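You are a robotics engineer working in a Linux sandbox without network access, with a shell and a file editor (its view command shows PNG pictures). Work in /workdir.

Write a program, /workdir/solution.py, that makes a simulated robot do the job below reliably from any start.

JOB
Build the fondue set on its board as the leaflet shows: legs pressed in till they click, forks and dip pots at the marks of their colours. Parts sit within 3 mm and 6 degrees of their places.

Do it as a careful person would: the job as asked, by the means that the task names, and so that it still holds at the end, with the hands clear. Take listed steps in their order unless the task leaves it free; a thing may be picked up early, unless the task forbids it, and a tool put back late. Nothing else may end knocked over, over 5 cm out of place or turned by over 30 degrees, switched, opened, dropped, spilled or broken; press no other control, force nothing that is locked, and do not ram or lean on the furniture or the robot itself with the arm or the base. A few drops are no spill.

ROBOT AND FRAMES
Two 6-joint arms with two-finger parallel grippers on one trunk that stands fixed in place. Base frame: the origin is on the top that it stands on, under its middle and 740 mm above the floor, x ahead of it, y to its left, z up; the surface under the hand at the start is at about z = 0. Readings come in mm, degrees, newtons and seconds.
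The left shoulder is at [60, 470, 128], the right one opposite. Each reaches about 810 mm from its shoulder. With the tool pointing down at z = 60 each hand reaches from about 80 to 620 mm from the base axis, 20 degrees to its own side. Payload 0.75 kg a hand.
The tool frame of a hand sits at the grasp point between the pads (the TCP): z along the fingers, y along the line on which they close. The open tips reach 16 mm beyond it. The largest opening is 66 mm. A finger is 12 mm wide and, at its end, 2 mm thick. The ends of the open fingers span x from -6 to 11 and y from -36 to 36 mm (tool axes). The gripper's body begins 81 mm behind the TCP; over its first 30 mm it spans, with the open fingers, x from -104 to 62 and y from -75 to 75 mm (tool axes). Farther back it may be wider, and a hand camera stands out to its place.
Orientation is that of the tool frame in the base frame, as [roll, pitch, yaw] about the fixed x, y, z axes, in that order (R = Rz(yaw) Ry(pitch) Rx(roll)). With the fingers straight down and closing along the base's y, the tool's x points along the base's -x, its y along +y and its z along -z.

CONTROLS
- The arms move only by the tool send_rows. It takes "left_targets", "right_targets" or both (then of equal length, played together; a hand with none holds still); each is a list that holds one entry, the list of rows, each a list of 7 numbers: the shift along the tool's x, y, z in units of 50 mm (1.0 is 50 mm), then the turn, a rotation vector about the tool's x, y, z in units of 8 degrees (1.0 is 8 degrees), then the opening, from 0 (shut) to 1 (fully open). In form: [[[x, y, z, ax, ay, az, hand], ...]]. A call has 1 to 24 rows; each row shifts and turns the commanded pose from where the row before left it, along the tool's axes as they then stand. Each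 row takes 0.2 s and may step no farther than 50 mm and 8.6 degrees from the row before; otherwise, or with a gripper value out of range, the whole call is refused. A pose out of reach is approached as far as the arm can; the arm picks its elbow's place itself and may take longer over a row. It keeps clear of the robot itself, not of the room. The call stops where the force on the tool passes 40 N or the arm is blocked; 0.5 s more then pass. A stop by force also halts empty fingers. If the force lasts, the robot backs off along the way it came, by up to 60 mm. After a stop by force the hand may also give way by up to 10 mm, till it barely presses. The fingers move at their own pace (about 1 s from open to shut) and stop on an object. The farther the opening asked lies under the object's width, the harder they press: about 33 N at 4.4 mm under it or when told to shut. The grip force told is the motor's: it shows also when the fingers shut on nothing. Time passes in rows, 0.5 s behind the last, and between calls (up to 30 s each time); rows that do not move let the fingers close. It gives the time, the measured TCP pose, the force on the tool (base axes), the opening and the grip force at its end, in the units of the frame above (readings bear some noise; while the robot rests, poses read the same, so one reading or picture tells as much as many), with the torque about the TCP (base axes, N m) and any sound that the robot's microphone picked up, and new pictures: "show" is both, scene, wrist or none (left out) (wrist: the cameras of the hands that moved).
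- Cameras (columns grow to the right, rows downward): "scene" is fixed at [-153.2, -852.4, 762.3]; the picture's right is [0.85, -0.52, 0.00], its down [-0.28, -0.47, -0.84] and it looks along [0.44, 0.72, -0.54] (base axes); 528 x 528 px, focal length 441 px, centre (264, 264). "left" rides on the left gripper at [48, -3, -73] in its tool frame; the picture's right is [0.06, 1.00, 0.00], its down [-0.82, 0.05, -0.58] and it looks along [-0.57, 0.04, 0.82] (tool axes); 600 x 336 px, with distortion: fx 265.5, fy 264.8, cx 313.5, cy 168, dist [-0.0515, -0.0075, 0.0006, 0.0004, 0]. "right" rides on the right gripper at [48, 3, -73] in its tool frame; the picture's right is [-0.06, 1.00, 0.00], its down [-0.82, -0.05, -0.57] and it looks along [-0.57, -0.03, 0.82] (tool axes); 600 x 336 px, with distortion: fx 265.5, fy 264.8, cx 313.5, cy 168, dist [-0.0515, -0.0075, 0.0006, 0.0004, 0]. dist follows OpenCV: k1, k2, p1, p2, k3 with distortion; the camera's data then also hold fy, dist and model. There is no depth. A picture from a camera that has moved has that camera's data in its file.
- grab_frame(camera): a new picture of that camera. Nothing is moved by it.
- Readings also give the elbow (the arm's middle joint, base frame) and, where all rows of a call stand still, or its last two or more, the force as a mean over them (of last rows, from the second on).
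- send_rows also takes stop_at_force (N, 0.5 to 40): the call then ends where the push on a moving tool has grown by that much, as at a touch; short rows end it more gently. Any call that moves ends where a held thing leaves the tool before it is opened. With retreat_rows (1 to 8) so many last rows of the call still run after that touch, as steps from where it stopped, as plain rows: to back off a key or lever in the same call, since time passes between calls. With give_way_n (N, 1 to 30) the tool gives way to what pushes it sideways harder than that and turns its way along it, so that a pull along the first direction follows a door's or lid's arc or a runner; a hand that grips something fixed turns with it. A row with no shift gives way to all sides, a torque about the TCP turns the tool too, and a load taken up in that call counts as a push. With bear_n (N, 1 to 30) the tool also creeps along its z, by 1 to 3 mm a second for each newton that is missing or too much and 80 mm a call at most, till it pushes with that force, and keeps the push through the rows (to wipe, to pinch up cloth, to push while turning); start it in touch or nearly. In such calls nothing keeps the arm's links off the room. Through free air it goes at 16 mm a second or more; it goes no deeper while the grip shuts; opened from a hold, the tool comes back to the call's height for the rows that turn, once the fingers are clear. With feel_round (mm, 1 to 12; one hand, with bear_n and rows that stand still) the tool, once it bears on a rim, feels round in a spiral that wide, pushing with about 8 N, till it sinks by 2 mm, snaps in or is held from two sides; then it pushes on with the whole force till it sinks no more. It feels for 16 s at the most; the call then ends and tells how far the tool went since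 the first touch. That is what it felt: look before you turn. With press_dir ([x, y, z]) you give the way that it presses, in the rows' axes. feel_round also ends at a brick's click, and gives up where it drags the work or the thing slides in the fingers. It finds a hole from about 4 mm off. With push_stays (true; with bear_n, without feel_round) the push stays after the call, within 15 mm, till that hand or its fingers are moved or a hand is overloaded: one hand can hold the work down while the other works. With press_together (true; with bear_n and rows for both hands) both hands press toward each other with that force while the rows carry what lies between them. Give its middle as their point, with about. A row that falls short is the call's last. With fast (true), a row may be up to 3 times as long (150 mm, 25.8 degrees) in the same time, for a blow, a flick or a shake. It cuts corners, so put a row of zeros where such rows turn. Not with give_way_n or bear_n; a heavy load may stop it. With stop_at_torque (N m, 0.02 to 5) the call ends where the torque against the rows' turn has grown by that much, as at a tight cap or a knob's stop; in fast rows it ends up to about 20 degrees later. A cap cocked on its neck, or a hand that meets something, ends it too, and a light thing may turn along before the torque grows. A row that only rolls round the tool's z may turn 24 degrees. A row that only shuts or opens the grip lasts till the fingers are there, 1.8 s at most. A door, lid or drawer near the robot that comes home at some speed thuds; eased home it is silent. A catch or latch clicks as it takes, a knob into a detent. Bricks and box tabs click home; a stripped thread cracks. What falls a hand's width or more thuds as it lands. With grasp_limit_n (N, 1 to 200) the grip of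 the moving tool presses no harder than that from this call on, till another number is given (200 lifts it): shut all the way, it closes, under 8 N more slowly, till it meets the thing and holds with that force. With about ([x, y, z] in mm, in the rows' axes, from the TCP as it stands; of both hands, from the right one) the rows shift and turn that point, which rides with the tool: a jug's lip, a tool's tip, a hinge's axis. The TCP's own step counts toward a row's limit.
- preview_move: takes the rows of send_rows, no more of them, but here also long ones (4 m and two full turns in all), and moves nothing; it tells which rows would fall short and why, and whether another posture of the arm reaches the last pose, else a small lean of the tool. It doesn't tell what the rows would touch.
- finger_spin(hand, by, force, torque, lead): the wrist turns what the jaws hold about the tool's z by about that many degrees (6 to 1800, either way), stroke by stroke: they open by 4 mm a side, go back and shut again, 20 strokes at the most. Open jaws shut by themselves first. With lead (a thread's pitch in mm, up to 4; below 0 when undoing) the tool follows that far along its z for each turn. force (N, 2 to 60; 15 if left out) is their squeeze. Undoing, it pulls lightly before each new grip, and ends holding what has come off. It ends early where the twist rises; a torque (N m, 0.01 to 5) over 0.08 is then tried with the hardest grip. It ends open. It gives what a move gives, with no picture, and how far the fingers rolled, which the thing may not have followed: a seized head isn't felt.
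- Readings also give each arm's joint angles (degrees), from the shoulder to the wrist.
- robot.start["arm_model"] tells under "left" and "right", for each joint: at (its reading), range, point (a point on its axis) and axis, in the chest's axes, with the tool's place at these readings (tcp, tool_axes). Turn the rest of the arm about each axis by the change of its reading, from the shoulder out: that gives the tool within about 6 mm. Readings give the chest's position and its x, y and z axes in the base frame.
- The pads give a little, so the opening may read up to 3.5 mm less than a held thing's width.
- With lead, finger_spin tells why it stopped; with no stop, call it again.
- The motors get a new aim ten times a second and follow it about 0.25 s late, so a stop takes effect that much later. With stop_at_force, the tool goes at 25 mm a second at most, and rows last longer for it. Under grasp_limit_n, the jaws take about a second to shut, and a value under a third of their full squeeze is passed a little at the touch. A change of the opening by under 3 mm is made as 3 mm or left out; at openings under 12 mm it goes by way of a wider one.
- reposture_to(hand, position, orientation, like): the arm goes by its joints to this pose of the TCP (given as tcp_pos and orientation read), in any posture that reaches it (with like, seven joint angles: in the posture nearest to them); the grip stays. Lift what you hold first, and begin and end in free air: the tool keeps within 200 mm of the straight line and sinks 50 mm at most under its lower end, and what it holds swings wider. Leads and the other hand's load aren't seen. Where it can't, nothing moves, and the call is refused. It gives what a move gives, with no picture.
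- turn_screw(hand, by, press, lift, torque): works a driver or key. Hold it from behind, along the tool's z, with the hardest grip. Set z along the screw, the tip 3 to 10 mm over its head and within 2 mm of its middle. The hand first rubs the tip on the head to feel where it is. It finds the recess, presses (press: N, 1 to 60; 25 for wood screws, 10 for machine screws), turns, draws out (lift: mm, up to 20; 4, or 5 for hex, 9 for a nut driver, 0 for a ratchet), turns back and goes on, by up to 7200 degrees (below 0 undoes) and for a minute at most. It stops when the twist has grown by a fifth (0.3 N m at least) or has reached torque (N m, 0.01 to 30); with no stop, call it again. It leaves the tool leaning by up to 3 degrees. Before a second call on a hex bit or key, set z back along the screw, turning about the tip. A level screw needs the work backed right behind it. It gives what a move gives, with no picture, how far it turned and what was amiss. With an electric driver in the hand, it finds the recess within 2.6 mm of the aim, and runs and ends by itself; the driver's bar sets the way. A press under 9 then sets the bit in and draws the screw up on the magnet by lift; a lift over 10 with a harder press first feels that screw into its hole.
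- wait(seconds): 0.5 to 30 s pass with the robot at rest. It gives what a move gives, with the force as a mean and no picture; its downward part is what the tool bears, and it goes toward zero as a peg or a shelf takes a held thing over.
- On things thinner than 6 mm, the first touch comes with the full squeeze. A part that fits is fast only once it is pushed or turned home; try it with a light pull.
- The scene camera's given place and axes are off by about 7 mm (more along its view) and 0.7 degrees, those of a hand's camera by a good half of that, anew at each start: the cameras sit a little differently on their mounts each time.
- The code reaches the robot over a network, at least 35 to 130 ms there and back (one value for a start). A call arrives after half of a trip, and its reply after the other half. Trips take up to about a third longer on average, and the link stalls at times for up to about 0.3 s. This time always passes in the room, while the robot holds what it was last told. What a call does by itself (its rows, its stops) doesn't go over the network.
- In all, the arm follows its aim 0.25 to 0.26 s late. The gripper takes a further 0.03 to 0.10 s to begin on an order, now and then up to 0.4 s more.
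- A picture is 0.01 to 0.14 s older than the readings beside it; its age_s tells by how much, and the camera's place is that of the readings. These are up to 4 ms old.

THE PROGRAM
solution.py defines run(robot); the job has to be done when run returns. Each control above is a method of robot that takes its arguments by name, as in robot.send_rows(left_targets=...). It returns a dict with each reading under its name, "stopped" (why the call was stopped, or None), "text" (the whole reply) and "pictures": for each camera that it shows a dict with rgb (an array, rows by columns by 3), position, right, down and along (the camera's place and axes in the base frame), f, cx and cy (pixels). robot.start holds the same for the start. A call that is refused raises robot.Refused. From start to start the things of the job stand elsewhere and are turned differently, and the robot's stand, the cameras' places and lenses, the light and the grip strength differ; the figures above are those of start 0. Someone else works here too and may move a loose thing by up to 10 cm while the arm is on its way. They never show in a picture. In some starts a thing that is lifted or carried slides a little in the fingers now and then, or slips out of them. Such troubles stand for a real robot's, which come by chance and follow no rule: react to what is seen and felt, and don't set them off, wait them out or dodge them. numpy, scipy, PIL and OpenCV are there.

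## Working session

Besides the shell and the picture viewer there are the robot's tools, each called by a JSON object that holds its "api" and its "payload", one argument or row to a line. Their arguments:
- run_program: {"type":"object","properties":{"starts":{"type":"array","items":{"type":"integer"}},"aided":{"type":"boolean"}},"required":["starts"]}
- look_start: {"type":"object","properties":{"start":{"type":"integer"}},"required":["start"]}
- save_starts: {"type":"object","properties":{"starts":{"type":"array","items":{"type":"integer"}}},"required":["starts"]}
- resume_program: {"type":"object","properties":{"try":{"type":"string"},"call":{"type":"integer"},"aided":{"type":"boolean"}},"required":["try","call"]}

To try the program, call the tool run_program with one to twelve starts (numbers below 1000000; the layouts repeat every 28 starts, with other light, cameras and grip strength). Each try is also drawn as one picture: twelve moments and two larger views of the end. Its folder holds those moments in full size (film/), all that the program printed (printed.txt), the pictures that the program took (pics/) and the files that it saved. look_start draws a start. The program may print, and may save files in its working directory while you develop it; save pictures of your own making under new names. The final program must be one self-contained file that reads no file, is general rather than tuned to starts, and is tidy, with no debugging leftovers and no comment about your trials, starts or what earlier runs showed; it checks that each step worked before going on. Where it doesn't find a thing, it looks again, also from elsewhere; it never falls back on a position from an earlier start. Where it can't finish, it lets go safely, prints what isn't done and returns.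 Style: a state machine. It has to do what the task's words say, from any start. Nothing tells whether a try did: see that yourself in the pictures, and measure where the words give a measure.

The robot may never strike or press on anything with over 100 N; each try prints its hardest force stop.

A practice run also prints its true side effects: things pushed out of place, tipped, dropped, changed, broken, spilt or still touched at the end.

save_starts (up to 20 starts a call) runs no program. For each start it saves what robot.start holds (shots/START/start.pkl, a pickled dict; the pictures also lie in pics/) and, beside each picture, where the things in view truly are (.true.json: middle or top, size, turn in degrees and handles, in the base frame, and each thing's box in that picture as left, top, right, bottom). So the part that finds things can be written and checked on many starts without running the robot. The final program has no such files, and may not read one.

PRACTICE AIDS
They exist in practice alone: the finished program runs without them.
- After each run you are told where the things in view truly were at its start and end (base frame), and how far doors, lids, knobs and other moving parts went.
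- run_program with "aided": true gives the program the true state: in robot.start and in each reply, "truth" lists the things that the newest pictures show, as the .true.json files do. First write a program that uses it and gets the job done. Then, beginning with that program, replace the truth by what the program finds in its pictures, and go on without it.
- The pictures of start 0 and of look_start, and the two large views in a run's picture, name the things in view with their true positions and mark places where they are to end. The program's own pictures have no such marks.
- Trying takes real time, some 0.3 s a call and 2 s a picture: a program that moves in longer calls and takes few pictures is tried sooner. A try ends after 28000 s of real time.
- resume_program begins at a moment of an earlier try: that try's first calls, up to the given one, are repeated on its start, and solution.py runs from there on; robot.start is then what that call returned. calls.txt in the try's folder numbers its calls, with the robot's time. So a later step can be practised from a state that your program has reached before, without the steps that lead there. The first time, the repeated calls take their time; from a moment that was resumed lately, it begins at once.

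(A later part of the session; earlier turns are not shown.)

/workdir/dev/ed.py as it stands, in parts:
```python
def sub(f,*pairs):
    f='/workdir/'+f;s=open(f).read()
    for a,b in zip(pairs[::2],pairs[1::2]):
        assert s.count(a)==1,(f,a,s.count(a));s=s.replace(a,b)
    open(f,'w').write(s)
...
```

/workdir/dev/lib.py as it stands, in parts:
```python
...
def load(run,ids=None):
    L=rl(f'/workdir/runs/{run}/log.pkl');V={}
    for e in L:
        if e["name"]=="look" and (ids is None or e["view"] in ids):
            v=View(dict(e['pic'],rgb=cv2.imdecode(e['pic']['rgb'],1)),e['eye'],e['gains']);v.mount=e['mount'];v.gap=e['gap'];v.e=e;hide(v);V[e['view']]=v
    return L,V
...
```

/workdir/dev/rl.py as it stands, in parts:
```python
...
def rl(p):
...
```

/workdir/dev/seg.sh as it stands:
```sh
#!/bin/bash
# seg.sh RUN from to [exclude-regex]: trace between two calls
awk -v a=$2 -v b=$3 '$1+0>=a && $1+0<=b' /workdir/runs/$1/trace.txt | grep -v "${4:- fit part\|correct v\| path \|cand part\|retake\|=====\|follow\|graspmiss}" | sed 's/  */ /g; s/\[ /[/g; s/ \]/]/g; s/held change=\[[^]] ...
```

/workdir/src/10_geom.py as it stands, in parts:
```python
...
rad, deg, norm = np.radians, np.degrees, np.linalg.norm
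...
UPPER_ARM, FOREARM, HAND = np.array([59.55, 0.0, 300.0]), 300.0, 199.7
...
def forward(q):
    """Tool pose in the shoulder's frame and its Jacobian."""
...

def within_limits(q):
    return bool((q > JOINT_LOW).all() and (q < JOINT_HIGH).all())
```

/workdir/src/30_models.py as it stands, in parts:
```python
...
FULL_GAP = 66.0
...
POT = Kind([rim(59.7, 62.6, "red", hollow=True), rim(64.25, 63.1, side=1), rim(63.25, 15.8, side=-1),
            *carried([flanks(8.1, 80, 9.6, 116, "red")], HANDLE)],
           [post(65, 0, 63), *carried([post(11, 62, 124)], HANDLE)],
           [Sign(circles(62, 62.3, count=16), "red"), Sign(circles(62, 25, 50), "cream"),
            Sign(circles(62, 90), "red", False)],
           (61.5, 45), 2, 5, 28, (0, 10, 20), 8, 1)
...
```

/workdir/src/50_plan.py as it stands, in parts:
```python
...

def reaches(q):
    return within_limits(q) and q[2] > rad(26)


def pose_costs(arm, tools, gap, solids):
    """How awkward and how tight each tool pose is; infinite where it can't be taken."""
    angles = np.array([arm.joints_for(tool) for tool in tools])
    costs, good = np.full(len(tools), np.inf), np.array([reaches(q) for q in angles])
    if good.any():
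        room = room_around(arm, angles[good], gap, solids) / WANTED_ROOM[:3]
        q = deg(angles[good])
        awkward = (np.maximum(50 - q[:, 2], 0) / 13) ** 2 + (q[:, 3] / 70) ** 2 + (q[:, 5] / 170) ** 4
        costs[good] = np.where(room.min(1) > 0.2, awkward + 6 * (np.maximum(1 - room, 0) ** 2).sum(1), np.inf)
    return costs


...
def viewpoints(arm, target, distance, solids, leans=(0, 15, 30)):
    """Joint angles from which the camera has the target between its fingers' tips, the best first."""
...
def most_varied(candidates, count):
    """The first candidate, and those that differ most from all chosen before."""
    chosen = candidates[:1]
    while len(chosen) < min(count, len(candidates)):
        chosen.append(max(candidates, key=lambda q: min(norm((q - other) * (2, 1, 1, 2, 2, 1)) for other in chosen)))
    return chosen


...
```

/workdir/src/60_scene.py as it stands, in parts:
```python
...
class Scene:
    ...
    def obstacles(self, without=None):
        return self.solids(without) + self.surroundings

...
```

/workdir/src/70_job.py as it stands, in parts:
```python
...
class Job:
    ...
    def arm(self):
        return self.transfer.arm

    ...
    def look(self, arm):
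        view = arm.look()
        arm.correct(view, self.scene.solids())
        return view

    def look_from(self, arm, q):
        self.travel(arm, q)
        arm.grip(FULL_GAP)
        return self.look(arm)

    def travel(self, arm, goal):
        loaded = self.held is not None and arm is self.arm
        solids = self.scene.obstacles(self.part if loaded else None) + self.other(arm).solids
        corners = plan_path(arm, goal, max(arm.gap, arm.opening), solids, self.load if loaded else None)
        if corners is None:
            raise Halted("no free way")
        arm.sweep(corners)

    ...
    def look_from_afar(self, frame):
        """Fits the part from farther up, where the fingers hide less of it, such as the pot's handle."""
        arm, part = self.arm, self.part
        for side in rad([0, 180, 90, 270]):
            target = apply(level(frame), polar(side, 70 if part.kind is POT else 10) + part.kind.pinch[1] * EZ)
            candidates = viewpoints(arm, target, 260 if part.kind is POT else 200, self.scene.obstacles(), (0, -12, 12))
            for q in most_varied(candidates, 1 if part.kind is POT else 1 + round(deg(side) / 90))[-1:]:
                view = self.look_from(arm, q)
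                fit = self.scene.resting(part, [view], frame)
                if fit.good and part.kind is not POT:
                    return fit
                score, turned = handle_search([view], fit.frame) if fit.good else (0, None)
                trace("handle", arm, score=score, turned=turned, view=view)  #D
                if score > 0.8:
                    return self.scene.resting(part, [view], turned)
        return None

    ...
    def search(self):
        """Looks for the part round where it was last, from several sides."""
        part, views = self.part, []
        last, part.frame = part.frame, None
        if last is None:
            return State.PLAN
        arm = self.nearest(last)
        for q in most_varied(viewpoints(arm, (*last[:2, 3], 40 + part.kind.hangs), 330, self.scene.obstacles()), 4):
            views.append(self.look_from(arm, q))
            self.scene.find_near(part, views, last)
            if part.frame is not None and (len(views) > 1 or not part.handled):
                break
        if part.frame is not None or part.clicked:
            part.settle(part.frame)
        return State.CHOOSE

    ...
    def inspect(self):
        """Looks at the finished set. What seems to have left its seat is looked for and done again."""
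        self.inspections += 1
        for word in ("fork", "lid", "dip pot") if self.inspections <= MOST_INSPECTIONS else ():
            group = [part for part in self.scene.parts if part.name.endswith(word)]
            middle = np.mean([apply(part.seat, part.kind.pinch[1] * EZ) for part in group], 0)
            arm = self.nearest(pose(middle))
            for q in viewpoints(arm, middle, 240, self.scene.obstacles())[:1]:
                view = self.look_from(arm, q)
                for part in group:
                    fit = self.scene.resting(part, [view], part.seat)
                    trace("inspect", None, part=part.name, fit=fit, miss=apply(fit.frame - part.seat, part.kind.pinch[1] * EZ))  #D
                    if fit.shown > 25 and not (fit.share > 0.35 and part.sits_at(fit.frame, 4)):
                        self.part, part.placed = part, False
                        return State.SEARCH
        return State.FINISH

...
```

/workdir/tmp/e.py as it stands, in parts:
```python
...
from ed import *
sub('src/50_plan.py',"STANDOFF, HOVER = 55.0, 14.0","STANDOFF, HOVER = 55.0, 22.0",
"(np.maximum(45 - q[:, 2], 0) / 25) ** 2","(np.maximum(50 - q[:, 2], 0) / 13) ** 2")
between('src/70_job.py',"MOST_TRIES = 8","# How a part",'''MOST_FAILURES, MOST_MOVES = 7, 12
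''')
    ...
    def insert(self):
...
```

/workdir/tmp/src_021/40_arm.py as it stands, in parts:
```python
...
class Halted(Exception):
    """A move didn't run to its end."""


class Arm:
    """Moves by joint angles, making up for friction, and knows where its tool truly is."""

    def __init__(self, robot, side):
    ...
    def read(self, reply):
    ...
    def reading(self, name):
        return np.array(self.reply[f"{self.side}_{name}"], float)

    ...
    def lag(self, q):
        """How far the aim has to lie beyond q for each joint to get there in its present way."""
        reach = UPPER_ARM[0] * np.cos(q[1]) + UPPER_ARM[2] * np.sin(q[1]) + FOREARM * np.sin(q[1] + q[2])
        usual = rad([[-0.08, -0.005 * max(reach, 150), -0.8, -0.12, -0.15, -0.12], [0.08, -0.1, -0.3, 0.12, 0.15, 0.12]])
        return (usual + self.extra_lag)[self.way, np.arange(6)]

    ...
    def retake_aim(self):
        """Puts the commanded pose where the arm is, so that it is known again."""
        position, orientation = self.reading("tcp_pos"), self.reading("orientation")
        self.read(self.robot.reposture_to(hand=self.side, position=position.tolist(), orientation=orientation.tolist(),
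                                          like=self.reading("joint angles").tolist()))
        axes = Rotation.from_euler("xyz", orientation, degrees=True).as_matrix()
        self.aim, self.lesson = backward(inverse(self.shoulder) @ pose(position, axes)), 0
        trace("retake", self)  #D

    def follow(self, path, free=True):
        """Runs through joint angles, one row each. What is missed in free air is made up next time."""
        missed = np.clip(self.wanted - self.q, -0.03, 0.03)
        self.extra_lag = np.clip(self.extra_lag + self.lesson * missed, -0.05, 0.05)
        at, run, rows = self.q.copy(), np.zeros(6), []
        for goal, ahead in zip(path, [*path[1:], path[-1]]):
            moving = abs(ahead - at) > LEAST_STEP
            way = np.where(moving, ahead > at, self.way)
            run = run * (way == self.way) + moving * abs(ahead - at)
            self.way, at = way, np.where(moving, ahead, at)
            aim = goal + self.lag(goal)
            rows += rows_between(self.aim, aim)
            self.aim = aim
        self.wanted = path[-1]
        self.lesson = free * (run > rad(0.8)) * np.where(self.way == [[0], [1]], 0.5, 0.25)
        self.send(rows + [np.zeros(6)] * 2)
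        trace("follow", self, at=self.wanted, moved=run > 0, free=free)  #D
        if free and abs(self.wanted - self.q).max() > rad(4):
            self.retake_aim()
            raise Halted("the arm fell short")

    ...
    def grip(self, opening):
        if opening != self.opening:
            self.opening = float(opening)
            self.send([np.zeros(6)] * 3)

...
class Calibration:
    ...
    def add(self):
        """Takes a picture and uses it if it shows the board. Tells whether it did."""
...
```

```bash
cd /workdir; bash dev/seg.sh 022_start69 279 300 | cut -c1-260 | head -70; sed -n 283,300p runs/022_start69/calls.txt | cut -c1-300
```

```text
279 l held slid=[0.99 -0.54 -0.48 -0.32 -0.14 -1.05] scores=[39.64 39.64 0.63 0.63] took=False v=98
280 l send {'rows': 7, 'options': {}} stopped in row 7 (left hand): the held thing left the tool; the commanded pose is now the measured one ['stopped in row 7 (left hand
281 halt reason=stopped in row 7 (left hand): the held thing left the tool; the commanded pose is now the measured one
281 failed part=trivet ring reason=stopped
290 halt reason=the arm fell short
290 failed part=trivet ring reason=stopped
283 511.5 s send_rows
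284 514.5 s send_rows
285 516.1 s send_rows
286 516.2 s grab_frame
287 522.8 s send_rows
288 528.2 s send_rows
289 531.5 s send_rows
290 532.3 s reposture_to
291 533.9 s send_rows
292 536.5 s send_rows
293 542.0 s send_rows
294 547.3 s send_rows
295 551.3 s send_rows
296 552.7 s send_rows
297 552.8 s grab_frame
298 559.4 s send_rows
299 564.9 s send_rows
300 568.6 s send_rows
```

```bash
cd /workdir; W=230 bash dev/seg.sh 022_start69 281 330 ' fit part\|correct v\|graspmiss' | head -70; cat runs/022_start69/printed.txt | head -20
```

```text
281 l retake 
281 halt reason=stopped in row 7 (left hand): the held thing left the tool; the commanded pose is now the measured one
281 ===== RECOVER trivet ring cpu 39
281 failed part=trivet ring reason=stopped
283 l follow [-189.04 321.78 118.77] dq [0.04 -0.11 0.48 -0.15 -0.55 -0.17] way +--++. F [0.5 -1.6 -6.5]
283 ===== SEARCH trivet ring cpu 39
283 l path short=-6.00 effort=0 rise=279.18
284 l follow [-147.33 383.12 280.14] dq [-0.36 0.54 -0.09 -0.04 -0.13 -0.71] way +--++- F [-0.8 -2.9 -6.6]
286 cand part=trivet ring score=1 fit=[[-131.14 307.08 44.52] r[6.52 1.15 -20.35] m50 s0.17]
286 cand part=trivet ring score=1 fit=[[3.29 14.11 93.47] r[0.04 -0.02 -4.86] m86 s0.36]
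286 cand part=trivet ring score=0.75 fit=[[-18.89 258.14 -0.] r[0.01 0. -5.03] m30 s0.15]
286 cand part=trivet ring score=0.75 fit=[[-190.26 382.26 -0.] r[0. 0. -38.] m2 s0.02]
286 cand part=trivet ring score=0.75 fit=[[-106.88 413.19 0.] r[0. 0. -26.52] m11 s0.07]
286 cand part=trivet ring score=0.74 fit=[[-157.42 413.51 14.99] r[0. 0. 25.33] m16 s0.12]
286 cand part=trivet ring score=0.95 fit=[[-134.79 309.79 18.1] r[-0.09 -0.01 -4.39] m191 s0.67]
286 cand part=trivet ring score=0.76 fit=[[-24.96 268.74 18.01] r[-0.02 -0. -1.99] m46 s0.19]
286 cand part=trivet ring score=0.75 fit=[[-221.92 369.63 18.] r[-0. -0. -24.96] m19 s0.11]
286 cand part=trivet ring score=0.58 fit=[[-7.03 463.45 20.] r[0. -0. -3.4] m14 s0.09]
286 cand part=trivet ring score=0.57 fit=[[32.16 470.4 19.99] r[-0.01 -0. -22.06] m20 s0.12]
286 cand part=trivet ring score=0.56 fit=[[22.31 448.5 20.] r[0. 0. -0.67] m15 s0.08]
286 cand part=trivet ring score=0.70 fit=[[-130.26 198.52 22.01] r[-0.01 -0.01 -36.95] m28 s0.11]
286 cand part=trivet ring score=0.64 fit=[[-73.1 230.05 21.99] r[-0.01 -0.01 23.07] m31 s0.12]
286 cand part=trivet ring score=0.62 fit=[[-121.51 138.33 21.97] r[0.05 0.06 -46.5] m41 s0.15]
286 cand part=trivet ring score=0.61 fit=[[37.56 477.84 127.13] r[0.55 4.72 -32.95] m23 s0.16]
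286 cand part=trivet ring score=0.75 fit=[[-32.28 209.73 129.99] r[0.01 -0.01 57.71] m73 s0.24]
286 l path short=-6.00 effort=0 rise=208.73
289 l follow [-231.19 474.97 209.78] dq [8.06 -0.03 0.68 0.53 0.81 -4.9] way +-+++- F [-4.2 4.4 3.2]
290 l retake 
290 halt reason=the arm fell short
290 ===== RECOVER trivet ring cpu 40
290 failed part=trivet ring reason=stopped
292 l follow [-243.04 500.45 254.88] dq [-0.05 0.86 -0.27 0. 1.64 -0.16] way -+--+- F [-0.7 -4.1 -10.8]
292 ===== SEARCH trivet ring cpu 40
292 l path short=-6.00 effort=0 rise=279.18
295 l follow [-153.02 384.9 279.05] dq [0.13 -0.13 0.04 0.04 -0.35 0.15] way -+---+ F [-0.1 5.2 -6.1]
297 cand part=trivet ring score=1 fit=[[-134.74 309.65 18.2] r[-0.12 -0.01 -4.38] m192 s0.68]
297 cand part=trivet ring score=1 fit=[[4.46 16.11 93.48] r[0. -0.04 -6.53] m90 s0.39]
297 cand part=trivet ring score=0.76 fit=[[-23.57 255.99 -0.01] r[0. 0.01 -0.49] m34 s0.18]
297 cand part=trivet ring score=0.75 fit=[[-99.31 402.75 -0.] r[-0. 0. 20.] m3 s0.02]
297 cand part=trivet ring score=0.75 fit=[[-86.39 401.84 0.] r[0. 0. 16.] m0 s0.00]
297 cand part=trivet ring score=0.78 fit=[[-116.22 415.15 15.] r[0.01 0. -14.73] m21 s0.12]
297 cand part=trivet ring score=0.96 fit=[[-134.74 309.62 18.12] r[-0.13 -0.01 -4.35] m192 s0.68]
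297 cand part=trivet ring score=0.77 fit=[[-25.49 267.69 17.99] r[0.03 0.01 -1.86] m52 s0.23]
297 cand part=trivet ring score=0.73 fit=[[-223.72 372.08 18.] r[-0. 0. -20.61] m15 s0.09]
297 cand part=trivet ring score=0.58 fit=[[-8.49 465.55 20.01] r[-0. -0. -11.09] m8 s0.05]
297 cand part=trivet ring score=0.58 fit=[[30.82 482.68 20.] r[-0. -0. -26.36] m11 s0.07]
297 cand part=trivet ring score=0.55 fit=[[30.05 446.4 20.01] r[0.01 -0. -1.88] m17 s0.08]
297 cand part=trivet ring score=0.70 fit=[[-118.73 215.98 22.01] r[-0.01 -0. -13.18] m40 s0.14]
297 cand part=trivet ring score=0.64 fit=[[-112.43 223.41 22.] r[-0.01 -0.02 -14.19] m55 s0.19]
297 cand part=trivet ring score=0.64 fit=[[-121.7 144.01 21.98] r[-0.02 -0.01 -46.68] m39 s0.14]
297 cand part=trivet ring score=0.61 fit=[[39.6 486.56 127.99] r[0. -0. 34.34] m16 s0.16]
297 cand part=trivet ring score=0.70 fit=[[-84.15 217.55 130.] r[-0. -0.02 -0.28] m68 s0.23]
297 l path short=-6.00 effort=0 rise=208.81
300 l follow [-230.82 475.09 209.98] dq [5.12 -0.09 0.34 0.12 -0.01 -3.28] way +-+++- F [-4.4 3. 5.]
301 halt reason=it found no way there; nothing moved
301 ===== RECOVER trivet ring cpu 41
301 failed part=trivet ring reason=stopped
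303 l follow [-248.41 503.8 257.74] dq [2.6 -0.04 0.54 -0.31 1.54 -4.04] way -+--+- F [1.4 -2.8 -10.3]
304 l retake 
304 halt reason=the arm fell short
304 ===== RECOVER trivet ring cpu 42
304 failed part=trivet ring reason=stopped
304 ===== SEARCH trivet ring cpu 42
304 l path short=-6.00 effort=0 rise=279.18
307 l follow [-150.73 384.49 279.56] dq [-0.3 -0.27 0.21 -0.23 -0.27 0.38] way -+---+ F [-0.7 5.1 -5.3]
309 cand part=trivet ring score=1 fit=[[-134.76 309.63 18.33] r[-0.06 -0.01 -4.24] m196 s0.69]
309 cand part=trivet ring score=1 fit=[[2.82 15.34 93.47] r[0.06 -0.02 -5.56] m88 s0.38]
309 cand part=trivet ring score=0.78 fit=[[-104.99 410.18 0.] r[-0. -0. 18.45] m9 s0.07]
309 cand part=trivet ring score=0.78 fit=[[-19.52 257.01 0.] r[-0.01 -0. 19.89] m32 s0.15]
309 cand part=trivet ring score=0.75 fit=[[-82.74 400.31 0.] r[0. 0. 14.] m0 s0.00]
Stopped in LIFT: stopped in row 7 (left hand): the held thing left the tool; the commanded pose is now the measured one
Stopped in SEARCH: the arm fell short
Stopped in SEARCH: it found no way there; nothing moved
Stopped in RECOVER: the arm fell short
Stopped in SEARCH: it found no way there; nothing moved
Stopped in RECOVER: the arm fell short
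Stopped in SEARCH: the arm fell short
Stopped in SEARCH: the arm fell short
Stopped in SEARCH: the arm fell short
Stopped in SEARCH: the arm fell short
Stopped in SEARCH: it found no way there; nothing moved
Stopped in RECOVER: the arm fell short
Stopped in SEARCH: the arm fell short
Not done: the trivet ring isn't in its place.
Not done: the pot isn't in its place.
Not done: the lid isn't in its place.
Not done: the blue dip pot isn't in its place.
Not done: the yellow dip pot isn't in its place.
Not done: the green dip pot isn't in its place.
Not done: the purple fork isn't in its place.
```

```bash
cd /workdir; export OMP_NUM_THREADS=1 OPENBLAS_NUM_THREADS=1; cat dev/trace.py | head -80; cat dev/lib.py dev/rl.py; cat tmp/plan_all.py
```

```text
# ---- dev only
import pickle as _pk, time as _tm, base64 as _b64, copy as _cp
_LAST = [{}]; _LOG = open('log.pkl', 'wb'); _CALLS = [0]; _T = [0.0]; _VIEWS = {}; _TXT = open('trace.txt', 'w')
np.set_printoptions(precision=2, suppress=True, linewidth=250)
def _vid(v):
    if not hasattr(v, 'vid'): v.vid = len(_VIEWS); _VIEWS[v.vid] = 1
    return v.vid
def _s(x):
    if isinstance(x, Fit): return f'[{x.frame[:3,3]} r{deg(turn_vector(x.frame[:3,:3]))} m{x.matched} s{x.share:.2f}]'
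    if isinstance(x, np.ndarray) and x.shape == (4, 4): return f'[{x[:3,3]} r{deg(turn_vector(x[:3,:3]))}]'
    if isinstance(x, float): return f'{x:.2f}'
    return str(x)
def _snap(job):
    d = {k: v for k, v in vars(job).items() if k not in ('robot', 'arms', 'scene', 'views', 'part', 'transfer', 'view')}
    d['arms'] = [{k: v for k, v in vars(a).items() if k not in ('robot', 'reply', 'heard')} for a in job.arms]
    d['parts'] = [dict({k: v for k, v in vars(p).items() if k not in ('kind', 'seat', 'stored')}, pin=p.kind is LEG_PIN) for p in job.scene.parts]
    d['scene'] = {k: [vars(s) for s in v] for k, v in dict(job.scene.fixtures, surroundings=job.scene.surroundings).items() if k != 'board'}
    if getattr(job, 'part', None): d['part'] = job.scene.parts.index(job.part)
    if getattr(job, 'transfer', None): d['transfer'] = dict(vars(job.transfer), arm=job.arms.index(job.transfer.arm))
    return _pk.dumps(d)
def _restore(job, blob):
    d = _pk.loads(blob)
    for a, e in zip(job.arms, d.pop('arms')): vars(a).update(e)
    for p, e in zip(job.scene.parts, d.pop('parts')):
        if e.pop('pin', 0): p.kind = LEG_PIN
        vars(p).update(e)
    sc = {k: [Solid(**s) for s in v] for k, v in d.pop('scene').items()}; job.scene.surroundings = sc.pop('surroundings'); job.scene.fixtures.update(sc)
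    if 'part' in d: d['part'] = job.scene.parts[d['part']]
    if 'transfer' in d: d['transfer'] = Transfer(**dict(d['transfer'], arm=job.arms[d['transfer']['arm']]))
    vars(job).update(d)
def trace(name, arm, **k):
    e = dict(name=name, call=_CALLS[0], t=_T[0], side=arm and arm.side); txt = None
    if arm is not None: e.update(q=arm.q.copy(), aim=arm.aim.copy(), tool=arm.tool, gap=arm.gap, way=arm.way.copy(), drift=arm.drift.copy(), mount=arm.mount)
    if name == 'state':
        job = k.pop('job'); e['snap'] = _snap(job); k['state'] = k['state'].name; txt = f"===== {k['state']} {getattr(getattr(job, 'part', None), 'name', '')} cpu {_tm.process_time():.0f}"; e['part'] = getattr(getattr(job, 'part', None), 'name', '')
    if name == 'send':
        r = arm.reply; extra = [l for l in r['text'].split('\n') if not l.startswith(('left', 'right', 'chest', 't:', 'stops so'))]; e['force'] = arm.reading('force'); e['torque'] = arm.reading('ft_torque'); e['gf'] = arm.reading('grasp_force'); e['text'] = extra
        txt = f"send {k} {r['stopped']} {extra} tcp {arm.tool[:3,3]} F {e['force']} gap {arm.gap}" if extra or r['stopped'] or k['options'] or norm(e['force']) > 25 else ''
    if name == 'follow': txt = f"  follow {arm.tool[:3,3]} dq {deg(k['at']-arm.q)} way {''.join('-+'[w] if m else '.' for w, m in zip(arm.way, k['moved']))} F {arm.reading('force')}"
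    if name == 'look':
        v = k['view']; e['pic'] = dict(k.pop('pic')); e['gains'] = v.gains; e['truth'] = _LAST[0].get('truth'); txt = ''
        e['pic']['rgb'] = cv2.imencode('.png', e['pic']['rgb'])[1]
    if name == 'calib': txt = f"calib {k['x'][:3]} {deg(k['x'][3:11])} {k['x'][11:14]} {deg(k['x'][14:])} rms {np.sqrt(np.mean(k['res'][17:]**2)):.2f}"
    if name == 'correct': txt = f"correct v{_vid(k['view'])} m{k['fit'].matched} s{k['fit'].share:.2f} {twist_between(k['tool'], inverse(k['fit'].frame) @ k['tool']) * np.r_[1,1,1,57.3,57.3,57.3]} drift {deg(arm.drift)}"
    if name == 'settled': txt = f"settled {k['miss'][:3]} {deg(k['miss'][3:])} tries {k['tries']}"
    if 'view' in k: e['eye'] = k['view'].eye; k['view'] = _vid(k['view'])
    if 'views' in k: e['eyes'] = [v.eye for v in k['views']]; k['views'] = [_vid(v) for v in k['views']]
    if 'masks' in k: e['masks'] = [np.packbits(m) for m in k.pop('masks')]
    if txt is None: txt = name + ' ' + ' '.join(f'{a}={_s(b)}' for a, b in k.items())
    if txt: _TXT.write(f"{_CALLS[0]} {_T[0]:.0f} {(e['side'] or ' ')[0]} {txt}\n"); _TXT.flush()
    e.update({a: (dict(vars(b), share=b.share) if isinstance(b, Fit) else b) for a, b in k.items()}); _pk.dump(e, _LOG); _LOG.flush()
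class _Robot:
    def __init__(s, r): s.r = r; s.start = r.start; s.Refused = r.Refused
    def __getattr__(s, n):
        def f(**k):
            _CALLS[0] += 1; r = getattr(s.r, n)(**k); _T[0] = r.get('t', _T[0]); _LAST[0] = r; return r
        return f
_run = run
def run(robot):
    try:
        r = _Robot(robot)
        if 'RESUME' in globals():
            job = Job.__new__(Job); st = dict(robot.start); r.start = dict(st, pictures=RESUME[3]); Job.__init__(job, r); _restore(job, _b64.b64decode(RESUME[1])); _CALLS[0] = RESUME[2]
            if 'experiment' in globals(): experiment(job)
            else: job.run(State[RESUME[0]])
        elif 'experiment' in globals(): experiment(Job(r))
        else: _run(r)
    except Exception:
        import traceback; _TXT.write(traceback.format_exc()); print(traceback.format_exc()[-900:])
    finally:
        import resource; _TXT.write(f'rss {resource.getrusage(0).ru_maxrss // 1000} MB cpu {_tm.process_time():.0f}\n'); _TXT.flush()
import glob,pickle,sys,os
from rl import rl
for f in sorted(glob.glob('/workdir/src/*.py')):
    if os.environ.get('UPTO') and os.path.basename(f)[:2]>os.environ['UPTO']: continue
    exec(compile(open(f).read(),f,'exec'),globals())
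np.set_printoptions(precision=2,suppress=True,linewidth=200)
PIC=dict(f=265.5,fy=264.8,cx=313.5,cy=168.,dist=np.array([-0.0515,-0.0075,0.0006,0.0004,0]))
def v6():
    V=pickle.load(open('/workdir/tmp/v6.pkl','rb'));out={};g=np.ones(3)
    for i,e in V.items():
        v=View(dict(PIC,rgb=e['rgb']),pose(e['t']-[0,0,1.5],e['R'].T),g);g=v.gains;v.mount=pose(e['mp'],e['mR'].T);v.gap=e['gap'];v.fit=e['fit'];out[i]=v
    return out
def mont(ims,cols,f='/workdir/tmp/a.png'):
    H=max(i.shape[0] for i in ims);W=max(i.shape[1] for i in ims)
    ims=[np.pad(i,((0,H-i.shape[0]),(0,W-i.shape[1]),(0,0))) for i in ims]
    while len(ims)%cols: ims.append(np.zeros_like(ims[0]))
    cv2.imwrite(f,np.vstack([np.hstack(ims[j:j+cols]) for j in range(0,len(ims),cols)]))
def draw(v,items,sc=2,box=None,label='',mask=None):
    """items: [(edges,frame)]; box: half size in px around the first item"""
    im=np.clip(v.rgb,0,255).astype(np.uint8)[...,::-1].copy()
    if mask is not None: im[mask>0]=im[mask>0]*.6+np.array([60,0,60])
    im=cv2.resize(im,None,fx=sc,fy=sc,interpolation=cv2.INTER_CUBIC);c=None
    for edges,fr in items:
        P=[e.trace(apply(inverse(fr),v.eye[:3,3]))[0] for e in edges] if not isinstance(edges,np.ndarray) else [edges]
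        U=(v.project(apply(fr,np.vstack(P)))+.5)*sc-.5
        if c is None: c=(U.min(0)+U.max(0))/2
        for u in U: cv2.circle(im,tuple(int(round(x)) for x in u),1,(0,255,0),-1)
    if box: im=cv2.getRectSubPix(im,(int(2*box*sc),int(2*box*sc)),(float(np.clip(c[0],0,599*sc)),float(np.clip(c[1],0,335*sc))))
    im=im[::-1,::-1].copy();cv2.putText(im,str(label),(4,14),0,.45,(0,255,255),1);return im
def hide(v):
    T=v.eye@inverse(v.mount);v.hidden=v.cover([apply(T,h) for h in finger_hulls(v.gap)],3)
def trace(*a,**k): pass
def load(run,ids=None):
    L=rl(f'/workdir/runs/{run}/log.pkl');V={}
    for e in L:
        if e["name"]=="look" and (ids is None or e["view"] in ids):
            v=View(dict(e['pic'],rgb=cv2.imdecode(e['pic']['rgb'],1)),e['eye'],e['gains']);v.mount=e['mount'];v.gap=e['gap'];v.e=e;hide(v);V[e['view']]=v
    return L,V
def campose(p): return pose(p['position'],Rotation.from_matrix(np.column_stack([p[k] for k in ('right','down','along')])).as_matrix())
import pickle
def rl(p):
    L=[]
    with open(p,'rb') as f:
        while True:
            try: e=pickle.load(f)
            except Exception: return L
            if isinstance(e,list): return e
            L.append(e)
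import sys;sys.path.insert(0,'dev')
import lib
from lib import *
import json,time,types
Bd=pickle.load(open('tmp/boards.pkl','rb'))
def world(s):
    st=pickle.load(open(f'shots/{s}/start.pkl','rb'));T={}
    for c in ('scene','left','right'):
        for t in json.load(open(f'shots/{s}/pics/000_{c}.true.json'))['things']: T[t['name']]=t
    W=inverse(upright(*Bd[s][0]));arms=[Arm(types.SimpleNamespace(start=st),x) for x in ('left','right')]
    for a in arms: a.base=W@a.shoulder;a.q=overlook(a,0,250)
    P=parts_in_order();fix=BOARD+carried(ROBOT,W)+carried(LEAFLET,upright(290,60,0,0))
    fk=[(n,t) for n,t in T.items() if 'fork' in n];n,t=fk[0];yaw=rad(t['yaw']+90)
    rack=W@upright(*t['centre'][:2],0,yaw)@upright(*-np.array(RACK_FORKS[n.split()[0]]));fix+=carried(RACK,rack)
    for p in P:
        c=p.name.split()[0]
        if c=='leg': p.frame=rack@upright(*RACK_LEGS[int(p.name[-1])-1],9)
        elif 'fork' in p.name: p.frame=rack@upright(*RACK_FORKS[c],26)
        else:
            m=[t for n,t in T.items() if n.endswith(p.name) and (p.name!='pot' or n=='fondue pot') or p.name=='snuffer' and 'snuff' in n]
            if not m: continue
            t=m[0];p.frame=W@upright(*t['centre'][:2],t['foot_top_z'][0],rad(t['yaw']+90))
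            if p.name=='pot': p.frame=p.frame@upright(-29,0)
            if 'ring' in p.name: fix+=carried(RING_STAND,shifted(p.frame,-18*EZ))
    return arms,P,fix
if __name__=='__main__':
  log=[];lib.trace=lambda n,a,**k:log.append((n,a.side,k))
  for s in map(int,sys.argv[1:]):
    arms,P,fix=world(s);o=[];t0=time.time()
    for p in P:
        if p.frame is None: o.append(p.name[:6]+'?');continue
        txt=''
        for leg in range(3):
            so=fix+[x for q in P if q is not p for x in q.solids];t=plan_transfer(arms,p,so);k=[l for l in log if l[0]=='plan'][-1][2]
            if t is None: txt+='XXX';break
            txt+=f"{t.arm.side[0].upper()}{k['style'][1]}:{k['cost']:.0f}"+('' if t.final else f"@{k['goal'].astype(int).tolist()}".replace(' ',''))
            a=t.arm;load=apply(inverse(t.grasp),np.vstack([x.surface() for x in p.kind.solids]));up=(p.kind.sink+HOVER)*EZ
            for goal,g,so2,ld,nxt in ((backed_off(p.frame@t.grasp),p.kind.opening,so+p.solids,None,shifted(p.frame@t.grasp,up)),(shifted(t.goal@t.grasp,up),p.kind.width,so,load,backed_off(t.goal@t.grasp))):
                c=plan_path(a,a.joints_for(goal),g,so2,ld);sh=log[-1][2]['short']
                if c is None: txt+='(NOPATH)'
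                elif sh>0: txt+=f'(s{sh:.0f})'
                a.q=a.joints_for(nxt)
            p.frame=t.goal
            if t.final: break
        p.frame=p.seat;o.append(p.name[:2]+p.name[-1]+' '+txt)
    print(s,Bd[s][0].round(),round(time.time()-t0),'s',' | '.join(o),flush=True)
```

```bash
cd /workdir; export OMP_NUM_THREADS=1 OPENBLAS_NUM_THREADS=1; cat > tmp/wr.py <<'E'
import sys;sys.path.insert(0,'dev')
from lib import *
rows=[]
for r in sorted(glob.glob('runs/02[12]_*')):
    if not os.path.exists(r+'/log.pkl'): continue
    L=rl(r+'/log.pkl');st=None
    for e in L:
        if e['name']=='state': st=e['state']+' '+e['part']
        if e['name']=='follow':
            T=forward(e['at'])[0];w=T[:3,3]-HAND*T[:3,2];rr=w[0]*np.cos(e['at'][0])+w[1]*np.sin(e['at'][0])
            rows.append((rr,r[5:],e['call'],st,deg(e['at']).round(),deg(e['at']-e['q']).round(1)))
rows.sort(key=lambda x:x[0])
seen=set();n=0
for x in rows:
    k=(x[1],x[3],round(x[0]/10))
    if k in seen: continue
    seen.add(k);print(round(x[0]),*x[1:]);n+=1
    if n>24: break
print(len(rows))
E
python3 tmp/wr.py; python3 - <<'E'
import pickle
s=pickle.load(open('/workdir/shots/0/start.pkl','rb'))
for j in s['arm_model']['left']['joints'] if 'joints' in s['arm_model']['left'] else [s['arm_model']['left']]: print(j)
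E
```

```text
76 022_start69 289 SEARCH trivet ring [ 156.  -57.  139.   22.  120. -136.] [ 8.1 -0.   0.7  0.5  0.8 -4.9]
82 022_start62 604 APPROACH blue fork [-38. -55. 135.   2.  78.  -8.] [-1.2  0.3 -0.2  0.2  0.4 -0.6]
82 022_start63 607 APPROACH blue fork [-33. -55. 136.   1.  80.   1.] [-0.7  0.1  0.1  0.1  0.4 -0.4]
88 022_start62 606 GRASP blue fork [-38. -55. 139.   1.  74.  -8.] [-0.3  1.  -0.3  0.   0.3 -0.2]
88 022_start63 609 GRASP blue fork [-33. -55. 140.   2.  75.   0.] [ 0.   0.8 -0.2  0.1  0.3 -0.1]
94 022_start57 199 APPROACH leg 3 [  8. -52. 154.  30.  62. -68.] [-0.6  0.5  0.1  0.2  0.3 -0.5]
97 022_start69 292 RECOVER trivet ring [ 138.  -51.  127.   18.  126. -140.] [-0.1  0.9 -0.3  0.   1.6 -0.2]
98 022_start57 201 GRASP leg 3 [ 12. -49. 156.  30.  56. -66.] [-0.6  0.6  0.1  0.5  0.  -0.4]
100 022_start62 613 LIFT blue fork [-37. -48. 119.   2.  87.  -7.] [-0.2 -0.2 -0.3  0.  -0.1 -0.4]
100 022_start63 615 LIFT blue fork [-33. -48. 119.   1.  89.   1.] [ 1.  -0.1  0.1 -0.4 -0.2  0.4]
100 022_start62 608 GRASP blue fork [-36. -52. 144.   1.  66.  -8.] [ 0.4  0.4  0.   0.5 -0.1 -0.3]
102 022_start63 611 GRASP blue fork [-33. -52. 145.   1.  67.   1.] [ 0.   0.6 -0.   0.  -0.  -0.3]
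105 022_start69 349 RECOVER trivet ring [ 135.  -49.  127.   18.  125. -135.] [-2.3  2.5 -2.1 -0.7  1.2 -0.9]
109 022_start57 203 GRASP leg 3 [ 20. -42. 160.  33.  43. -66.] [-0.6 -0.2  0.1  0.5  0.5 -0.6]
109 022_start62 385 APPROACH pot [-55. -49. 130.  -3.  97.  -8.] [-0.   0.5 -0.1 -0.5  0.   0.8]
109 021_start62 507 APPROACH pot [-55. -49. 130.  -3.  97.  -8.] [-0.3  0.7  0.2 -0.2 -0.2 -0.2]
110 022_start57 207 LIFT leg 3 [ 19. -46. 154.  29.  51. -60.] [-0.5 -0.2 -0.1  0.1  0.2  0.3]
112 021_start56 287 APPROACH pot [ 25. -48. 131.  -3.  99.   1.] [ 0.   0.   0.2  0.  -0.2 -0.2]
125 022_start57 275 SEARCH pot [ 35. -43. 116.   2. 107.   4.] [ 0.6 -0.1  0.1 -0.3 -0.3  0.4]
127 022_start62 537 APPROACH purple fork [ 19. -46. 135. -31.  83.  80.] [ 0.1 -0.4  1.  -0.5 -0.3  0.2]
128 021_start62 675 APPROACH purple fork [ 18. -46. 135. -31.  82.  80.] [-0.1 -0.3  0.2 -0.4 -0.2  0.3]
129 022_start62 539 GRASP purple fork [ 15. -45. 139. -31.  77.  78.] [-0.5  0.3  0.1  0.2 -0.3 -0.4]
129 021_start62 677 GRASP purple fork [ 14. -45. 139. -31.  77.  78.] [ 0.3  0.3 -0.   0.  -0.1  0.2]
133 021_start62 683 LIFT purple fork [  7. -43. 119. -28.  88.  64.] [ 0.3  0.4 -0.  -0.4  0.1  0. ]
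134 022_start62 546 LIFT purple fork [  7. -42. 119. -28.  89.  64.] [ 0.4  0.2 -0.1 -0.4  0.1  0.2]
3559
{'at': [9.69, -16.56, 0.0, 88.79, 0.03, 108.2, 9.66], 'range': [[-175.0, 175.0], [-104.0, 70.0], [0.0, 0.0], [2.0, 178.0], [-175.0, 175.0], [-105.0, 126.0], [-175.0, 175.0]], 'point': [[60.0, 470.0, -48.0], [60.0, 470.0, 0.0], [60.0, 470.0, 0.0], [32.0, 474.8, 304.6], [219.7, 442.7, 365.6], [313.6, 426.7, 396.1], [312.8, 426.8, 291.4]], 'axis': [[0.0, 0.0, -1.0], [0.1683, 0.9857, 0.0], [0.0, 0.0, 0.0], [0.1683, 0.9857, 0.0], [-0.9387, 0.1603, -0.3053], [0.1684, 0.9857, -0.0005], [0.0075, -0.0007, 1.0]], 'slides': [False, False, False, False, False, False, False], 'tcp': [312.2, 426.9, 196.4], 'tool_axes': [[-1.0, -0.0002, 0.0067], [-0.0002, 1.0, 0.0008], [-0.0067, 0.0007, -1.0]]}
```

```bash
cd /workdir; export OMP_NUM_THREADS=1 OPENBLAS_NUM_THREADS=1; cp -r src tmp/src_022; cat dev/ed.py; cat > tmp/e1.py <<'E'
import sys;sys.path.insert(0,'dev')
from ed import *
sub('40_arm.py','''    """A move didn't run to its end."""
''','''    """A move didn't run to its end."""


class OutOfReach(Halted):
    """The arm can't get there, though it has touched nothing."""
''','''        self.read(self.robot.reposture_to(hand=self.side, position=position.tolist(), orientation=orientation.tolist(),
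                                          like=self.reading("joint angles").tolist()))
''','''        with suppress(self.robot.Refused):
            self.read(self.robot.reposture_to(hand=self.side, position=position.tolist(),
                                              orientation=orientation.tolist(),
                                              like=self.reading("joint angles").tolist()))
''','raise Halted("the arm fell short")','raise OutOfReach("the arm fell short")')
sub('50_plan.py','''def reaches(q):
    return within_limits(q) and q[2] > rad(26)
''','''def reaches(q):
    return within_limits(q) and q[2] > rad(26) and wrist_radius(q) > 70
''','''        awkward = (np.maximum(50 - q[:, 2], 0) / 13) ** 2 + (q[:, 3] / 70) ** 2 + (q[:, 5] / 170) ** 4
''','''        awkward = ((q[:, 0] / 110) ** 6 + (np.maximum(50 - q[:, 2], 0) / 13) ** 2 + (q[:, 3] / 70) ** 2
                   + (q[:, 5] / 170) ** 4 + (np.maximum(120 - wrist_radius(angles[good].T), 0) / 40) ** 2)
''')
sub('10_geom.py','''def within_limits(q):''','''def wrist_radius(q):
    """How far out the wrist is from the waist's axis."""
    return UPPER_ARM[0] * np.cos(q[1]) + UPPER_ARM[2] * np.sin(q[1]) + FOREARM * np.sin(q[1] + q[2])


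def within_limits(q):''')
sub('40_arm.py','''        reach = UPPER_ARM[0] * np.cos(q[1]) + UPPER_ARM[2] * np.sin(q[1]) + FOREARM * np.sin(q[1] + q[2])
        usual = rad([[-0.08, -0.005 * max(reach, 150), -0.8, -0.12, -0.15, -0.12], [0.08, -0.1, -0.3, 0.12, 0.15, 0.12]])
''','''        sag = 0.005 * max(wrist_radius(q), 150)
        usual = rad([[-0.08, -sag, -0.8, -0.12, -0.15, -0.12], [0.08, -0.1, -0.3, 0.12, 0.15, 0.12]])
''')
sub('70_job.py','''    def look_from(self, arm, q):
        self.travel(arm, q)
        arm.grip(FULL_GAP)
        return self.look(arm)
''','''    def views_from(self, arm, stations):
        """Takes a picture at each of these joint angles that the arm gets to."""
        for q in stations:
            with suppress(OutOfReach):
                self.travel(arm, q)
                arm.grip(FULL_GAP)
                yield self.look(arm)
''','raise Halted("no free way")','raise OutOfReach("no free way")',
'''            for q in most_varied(candidates, 1 if part.kind is POT else 1 + round(deg(side) / 90))[-1:]:
                view = self.look_from(arm, q)
''','''            stations = most_varied(candidates, 1 if part.kind is POT else 1 + round(deg(side) / 90))
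            for view in self.views_from(arm, stations[-1:]):
''','''        for q in most_varied(viewpoints(arm, (*last[:2, 3], 40 + part.kind.hangs), 330, self.scene.obstacles()), 4):
            views.append(self.look_from(arm, q))
''','''        candidates = viewpoints(arm, (*last[:2, 3], 40 + part.kind.hangs), 330, self.scene.obstacles())
        for view in self.views_from(arm, most_varied(candidates, 4)):
            views.append(view)
''','''            for q in viewpoints(arm, middle, 240, self.scene.obstacles())[:1]:
                view = self.look_from(arm, q)
''','''            for view in self.views_from(arm, viewpoints(arm, middle, 240, self.scene.obstacles())[:1]):
''')
E
python3 tmp/e1.py; grep -n "look_from(" src/*.py; cp tmp/pa0.txt tmp/pa0_old.txt; cp tmp/pa1.txt tmp/pa1_old.txt; bash tmp/pa.sh 'X|NOP|\(s[4-9]|\(s\d\d|\d:[6-9]$|:\d\d'
```

```text
def sub(f,*pairs):
    f='/workdir/'+f;s=open(f).read()
    for a,b in zip(pairs[::2],pairs[1::2]):
        assert s.count(a)==1,(f,a,s.count(a));s=s.replace(a,b)
    open(f,'w').write(s)
def between(f,a,b,new):
    f='/workdir/'+f;s=open(f).read();assert s.count(a)==1,(a,s.count(a));i=s.index(a);j=s.index(b,i+1) if b else len(s);open(f,'w').write(s[:i]+new+s[j:])
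src/70_job.py:87:    def look_from(self, arm, q):
src/70_job.py:150:                view = self.look_from(arm, q)
src/70_job.py:259:            views.append(self.look_from(arm, q))
src/70_job.py:414:                view = self.look_from(arm, q)
7 | le3 L36:9
18 | snr L15:6Traceback (most recent call last):
  File "/workdir/tmp/e1.py", line 3, in <module>
    sub('40_arm.py','''    """A move didn't run to its end."""
    ~~~^^^^^^^^^^^^^^^^^^^^^^^^^^^^^^^^^^^^^^^^^^^^^^^^^^^^^^^
    ''','''    """A move didn't run to its end."""
    ^^^^^^^^^^^^^^^^^^^^^^^^^^^^^^^^^^^^^^^^^^^^^^
    ...<9 lines>...
                                                  like=self.reading("joint angles").tolist()))
                                                  ^^^^^^^^^^^^^^^^^^^^^^^^^^^^^^^^^^^^^^^^^^^^
    ''','raise Halted("the arm fell short")','raise OutOfReach("the arm fell short")')
    ^^^^^^^^^^^^^^^^^^^^^^^^^^^^^^^^^^^^^^^^^^^^^^^^^^^^^^^^^^^^^^^^^^^^^^^^^^^^^^^^^^
  File "/workdir/dev/ed.py", line 2, in sub
    f='/workdir/'+f;s=open(f).read()
                      ~~~~^^^
FileNotFoundError: [Errno 2] No such file or directory: '/workdir/40_arm.py'
```

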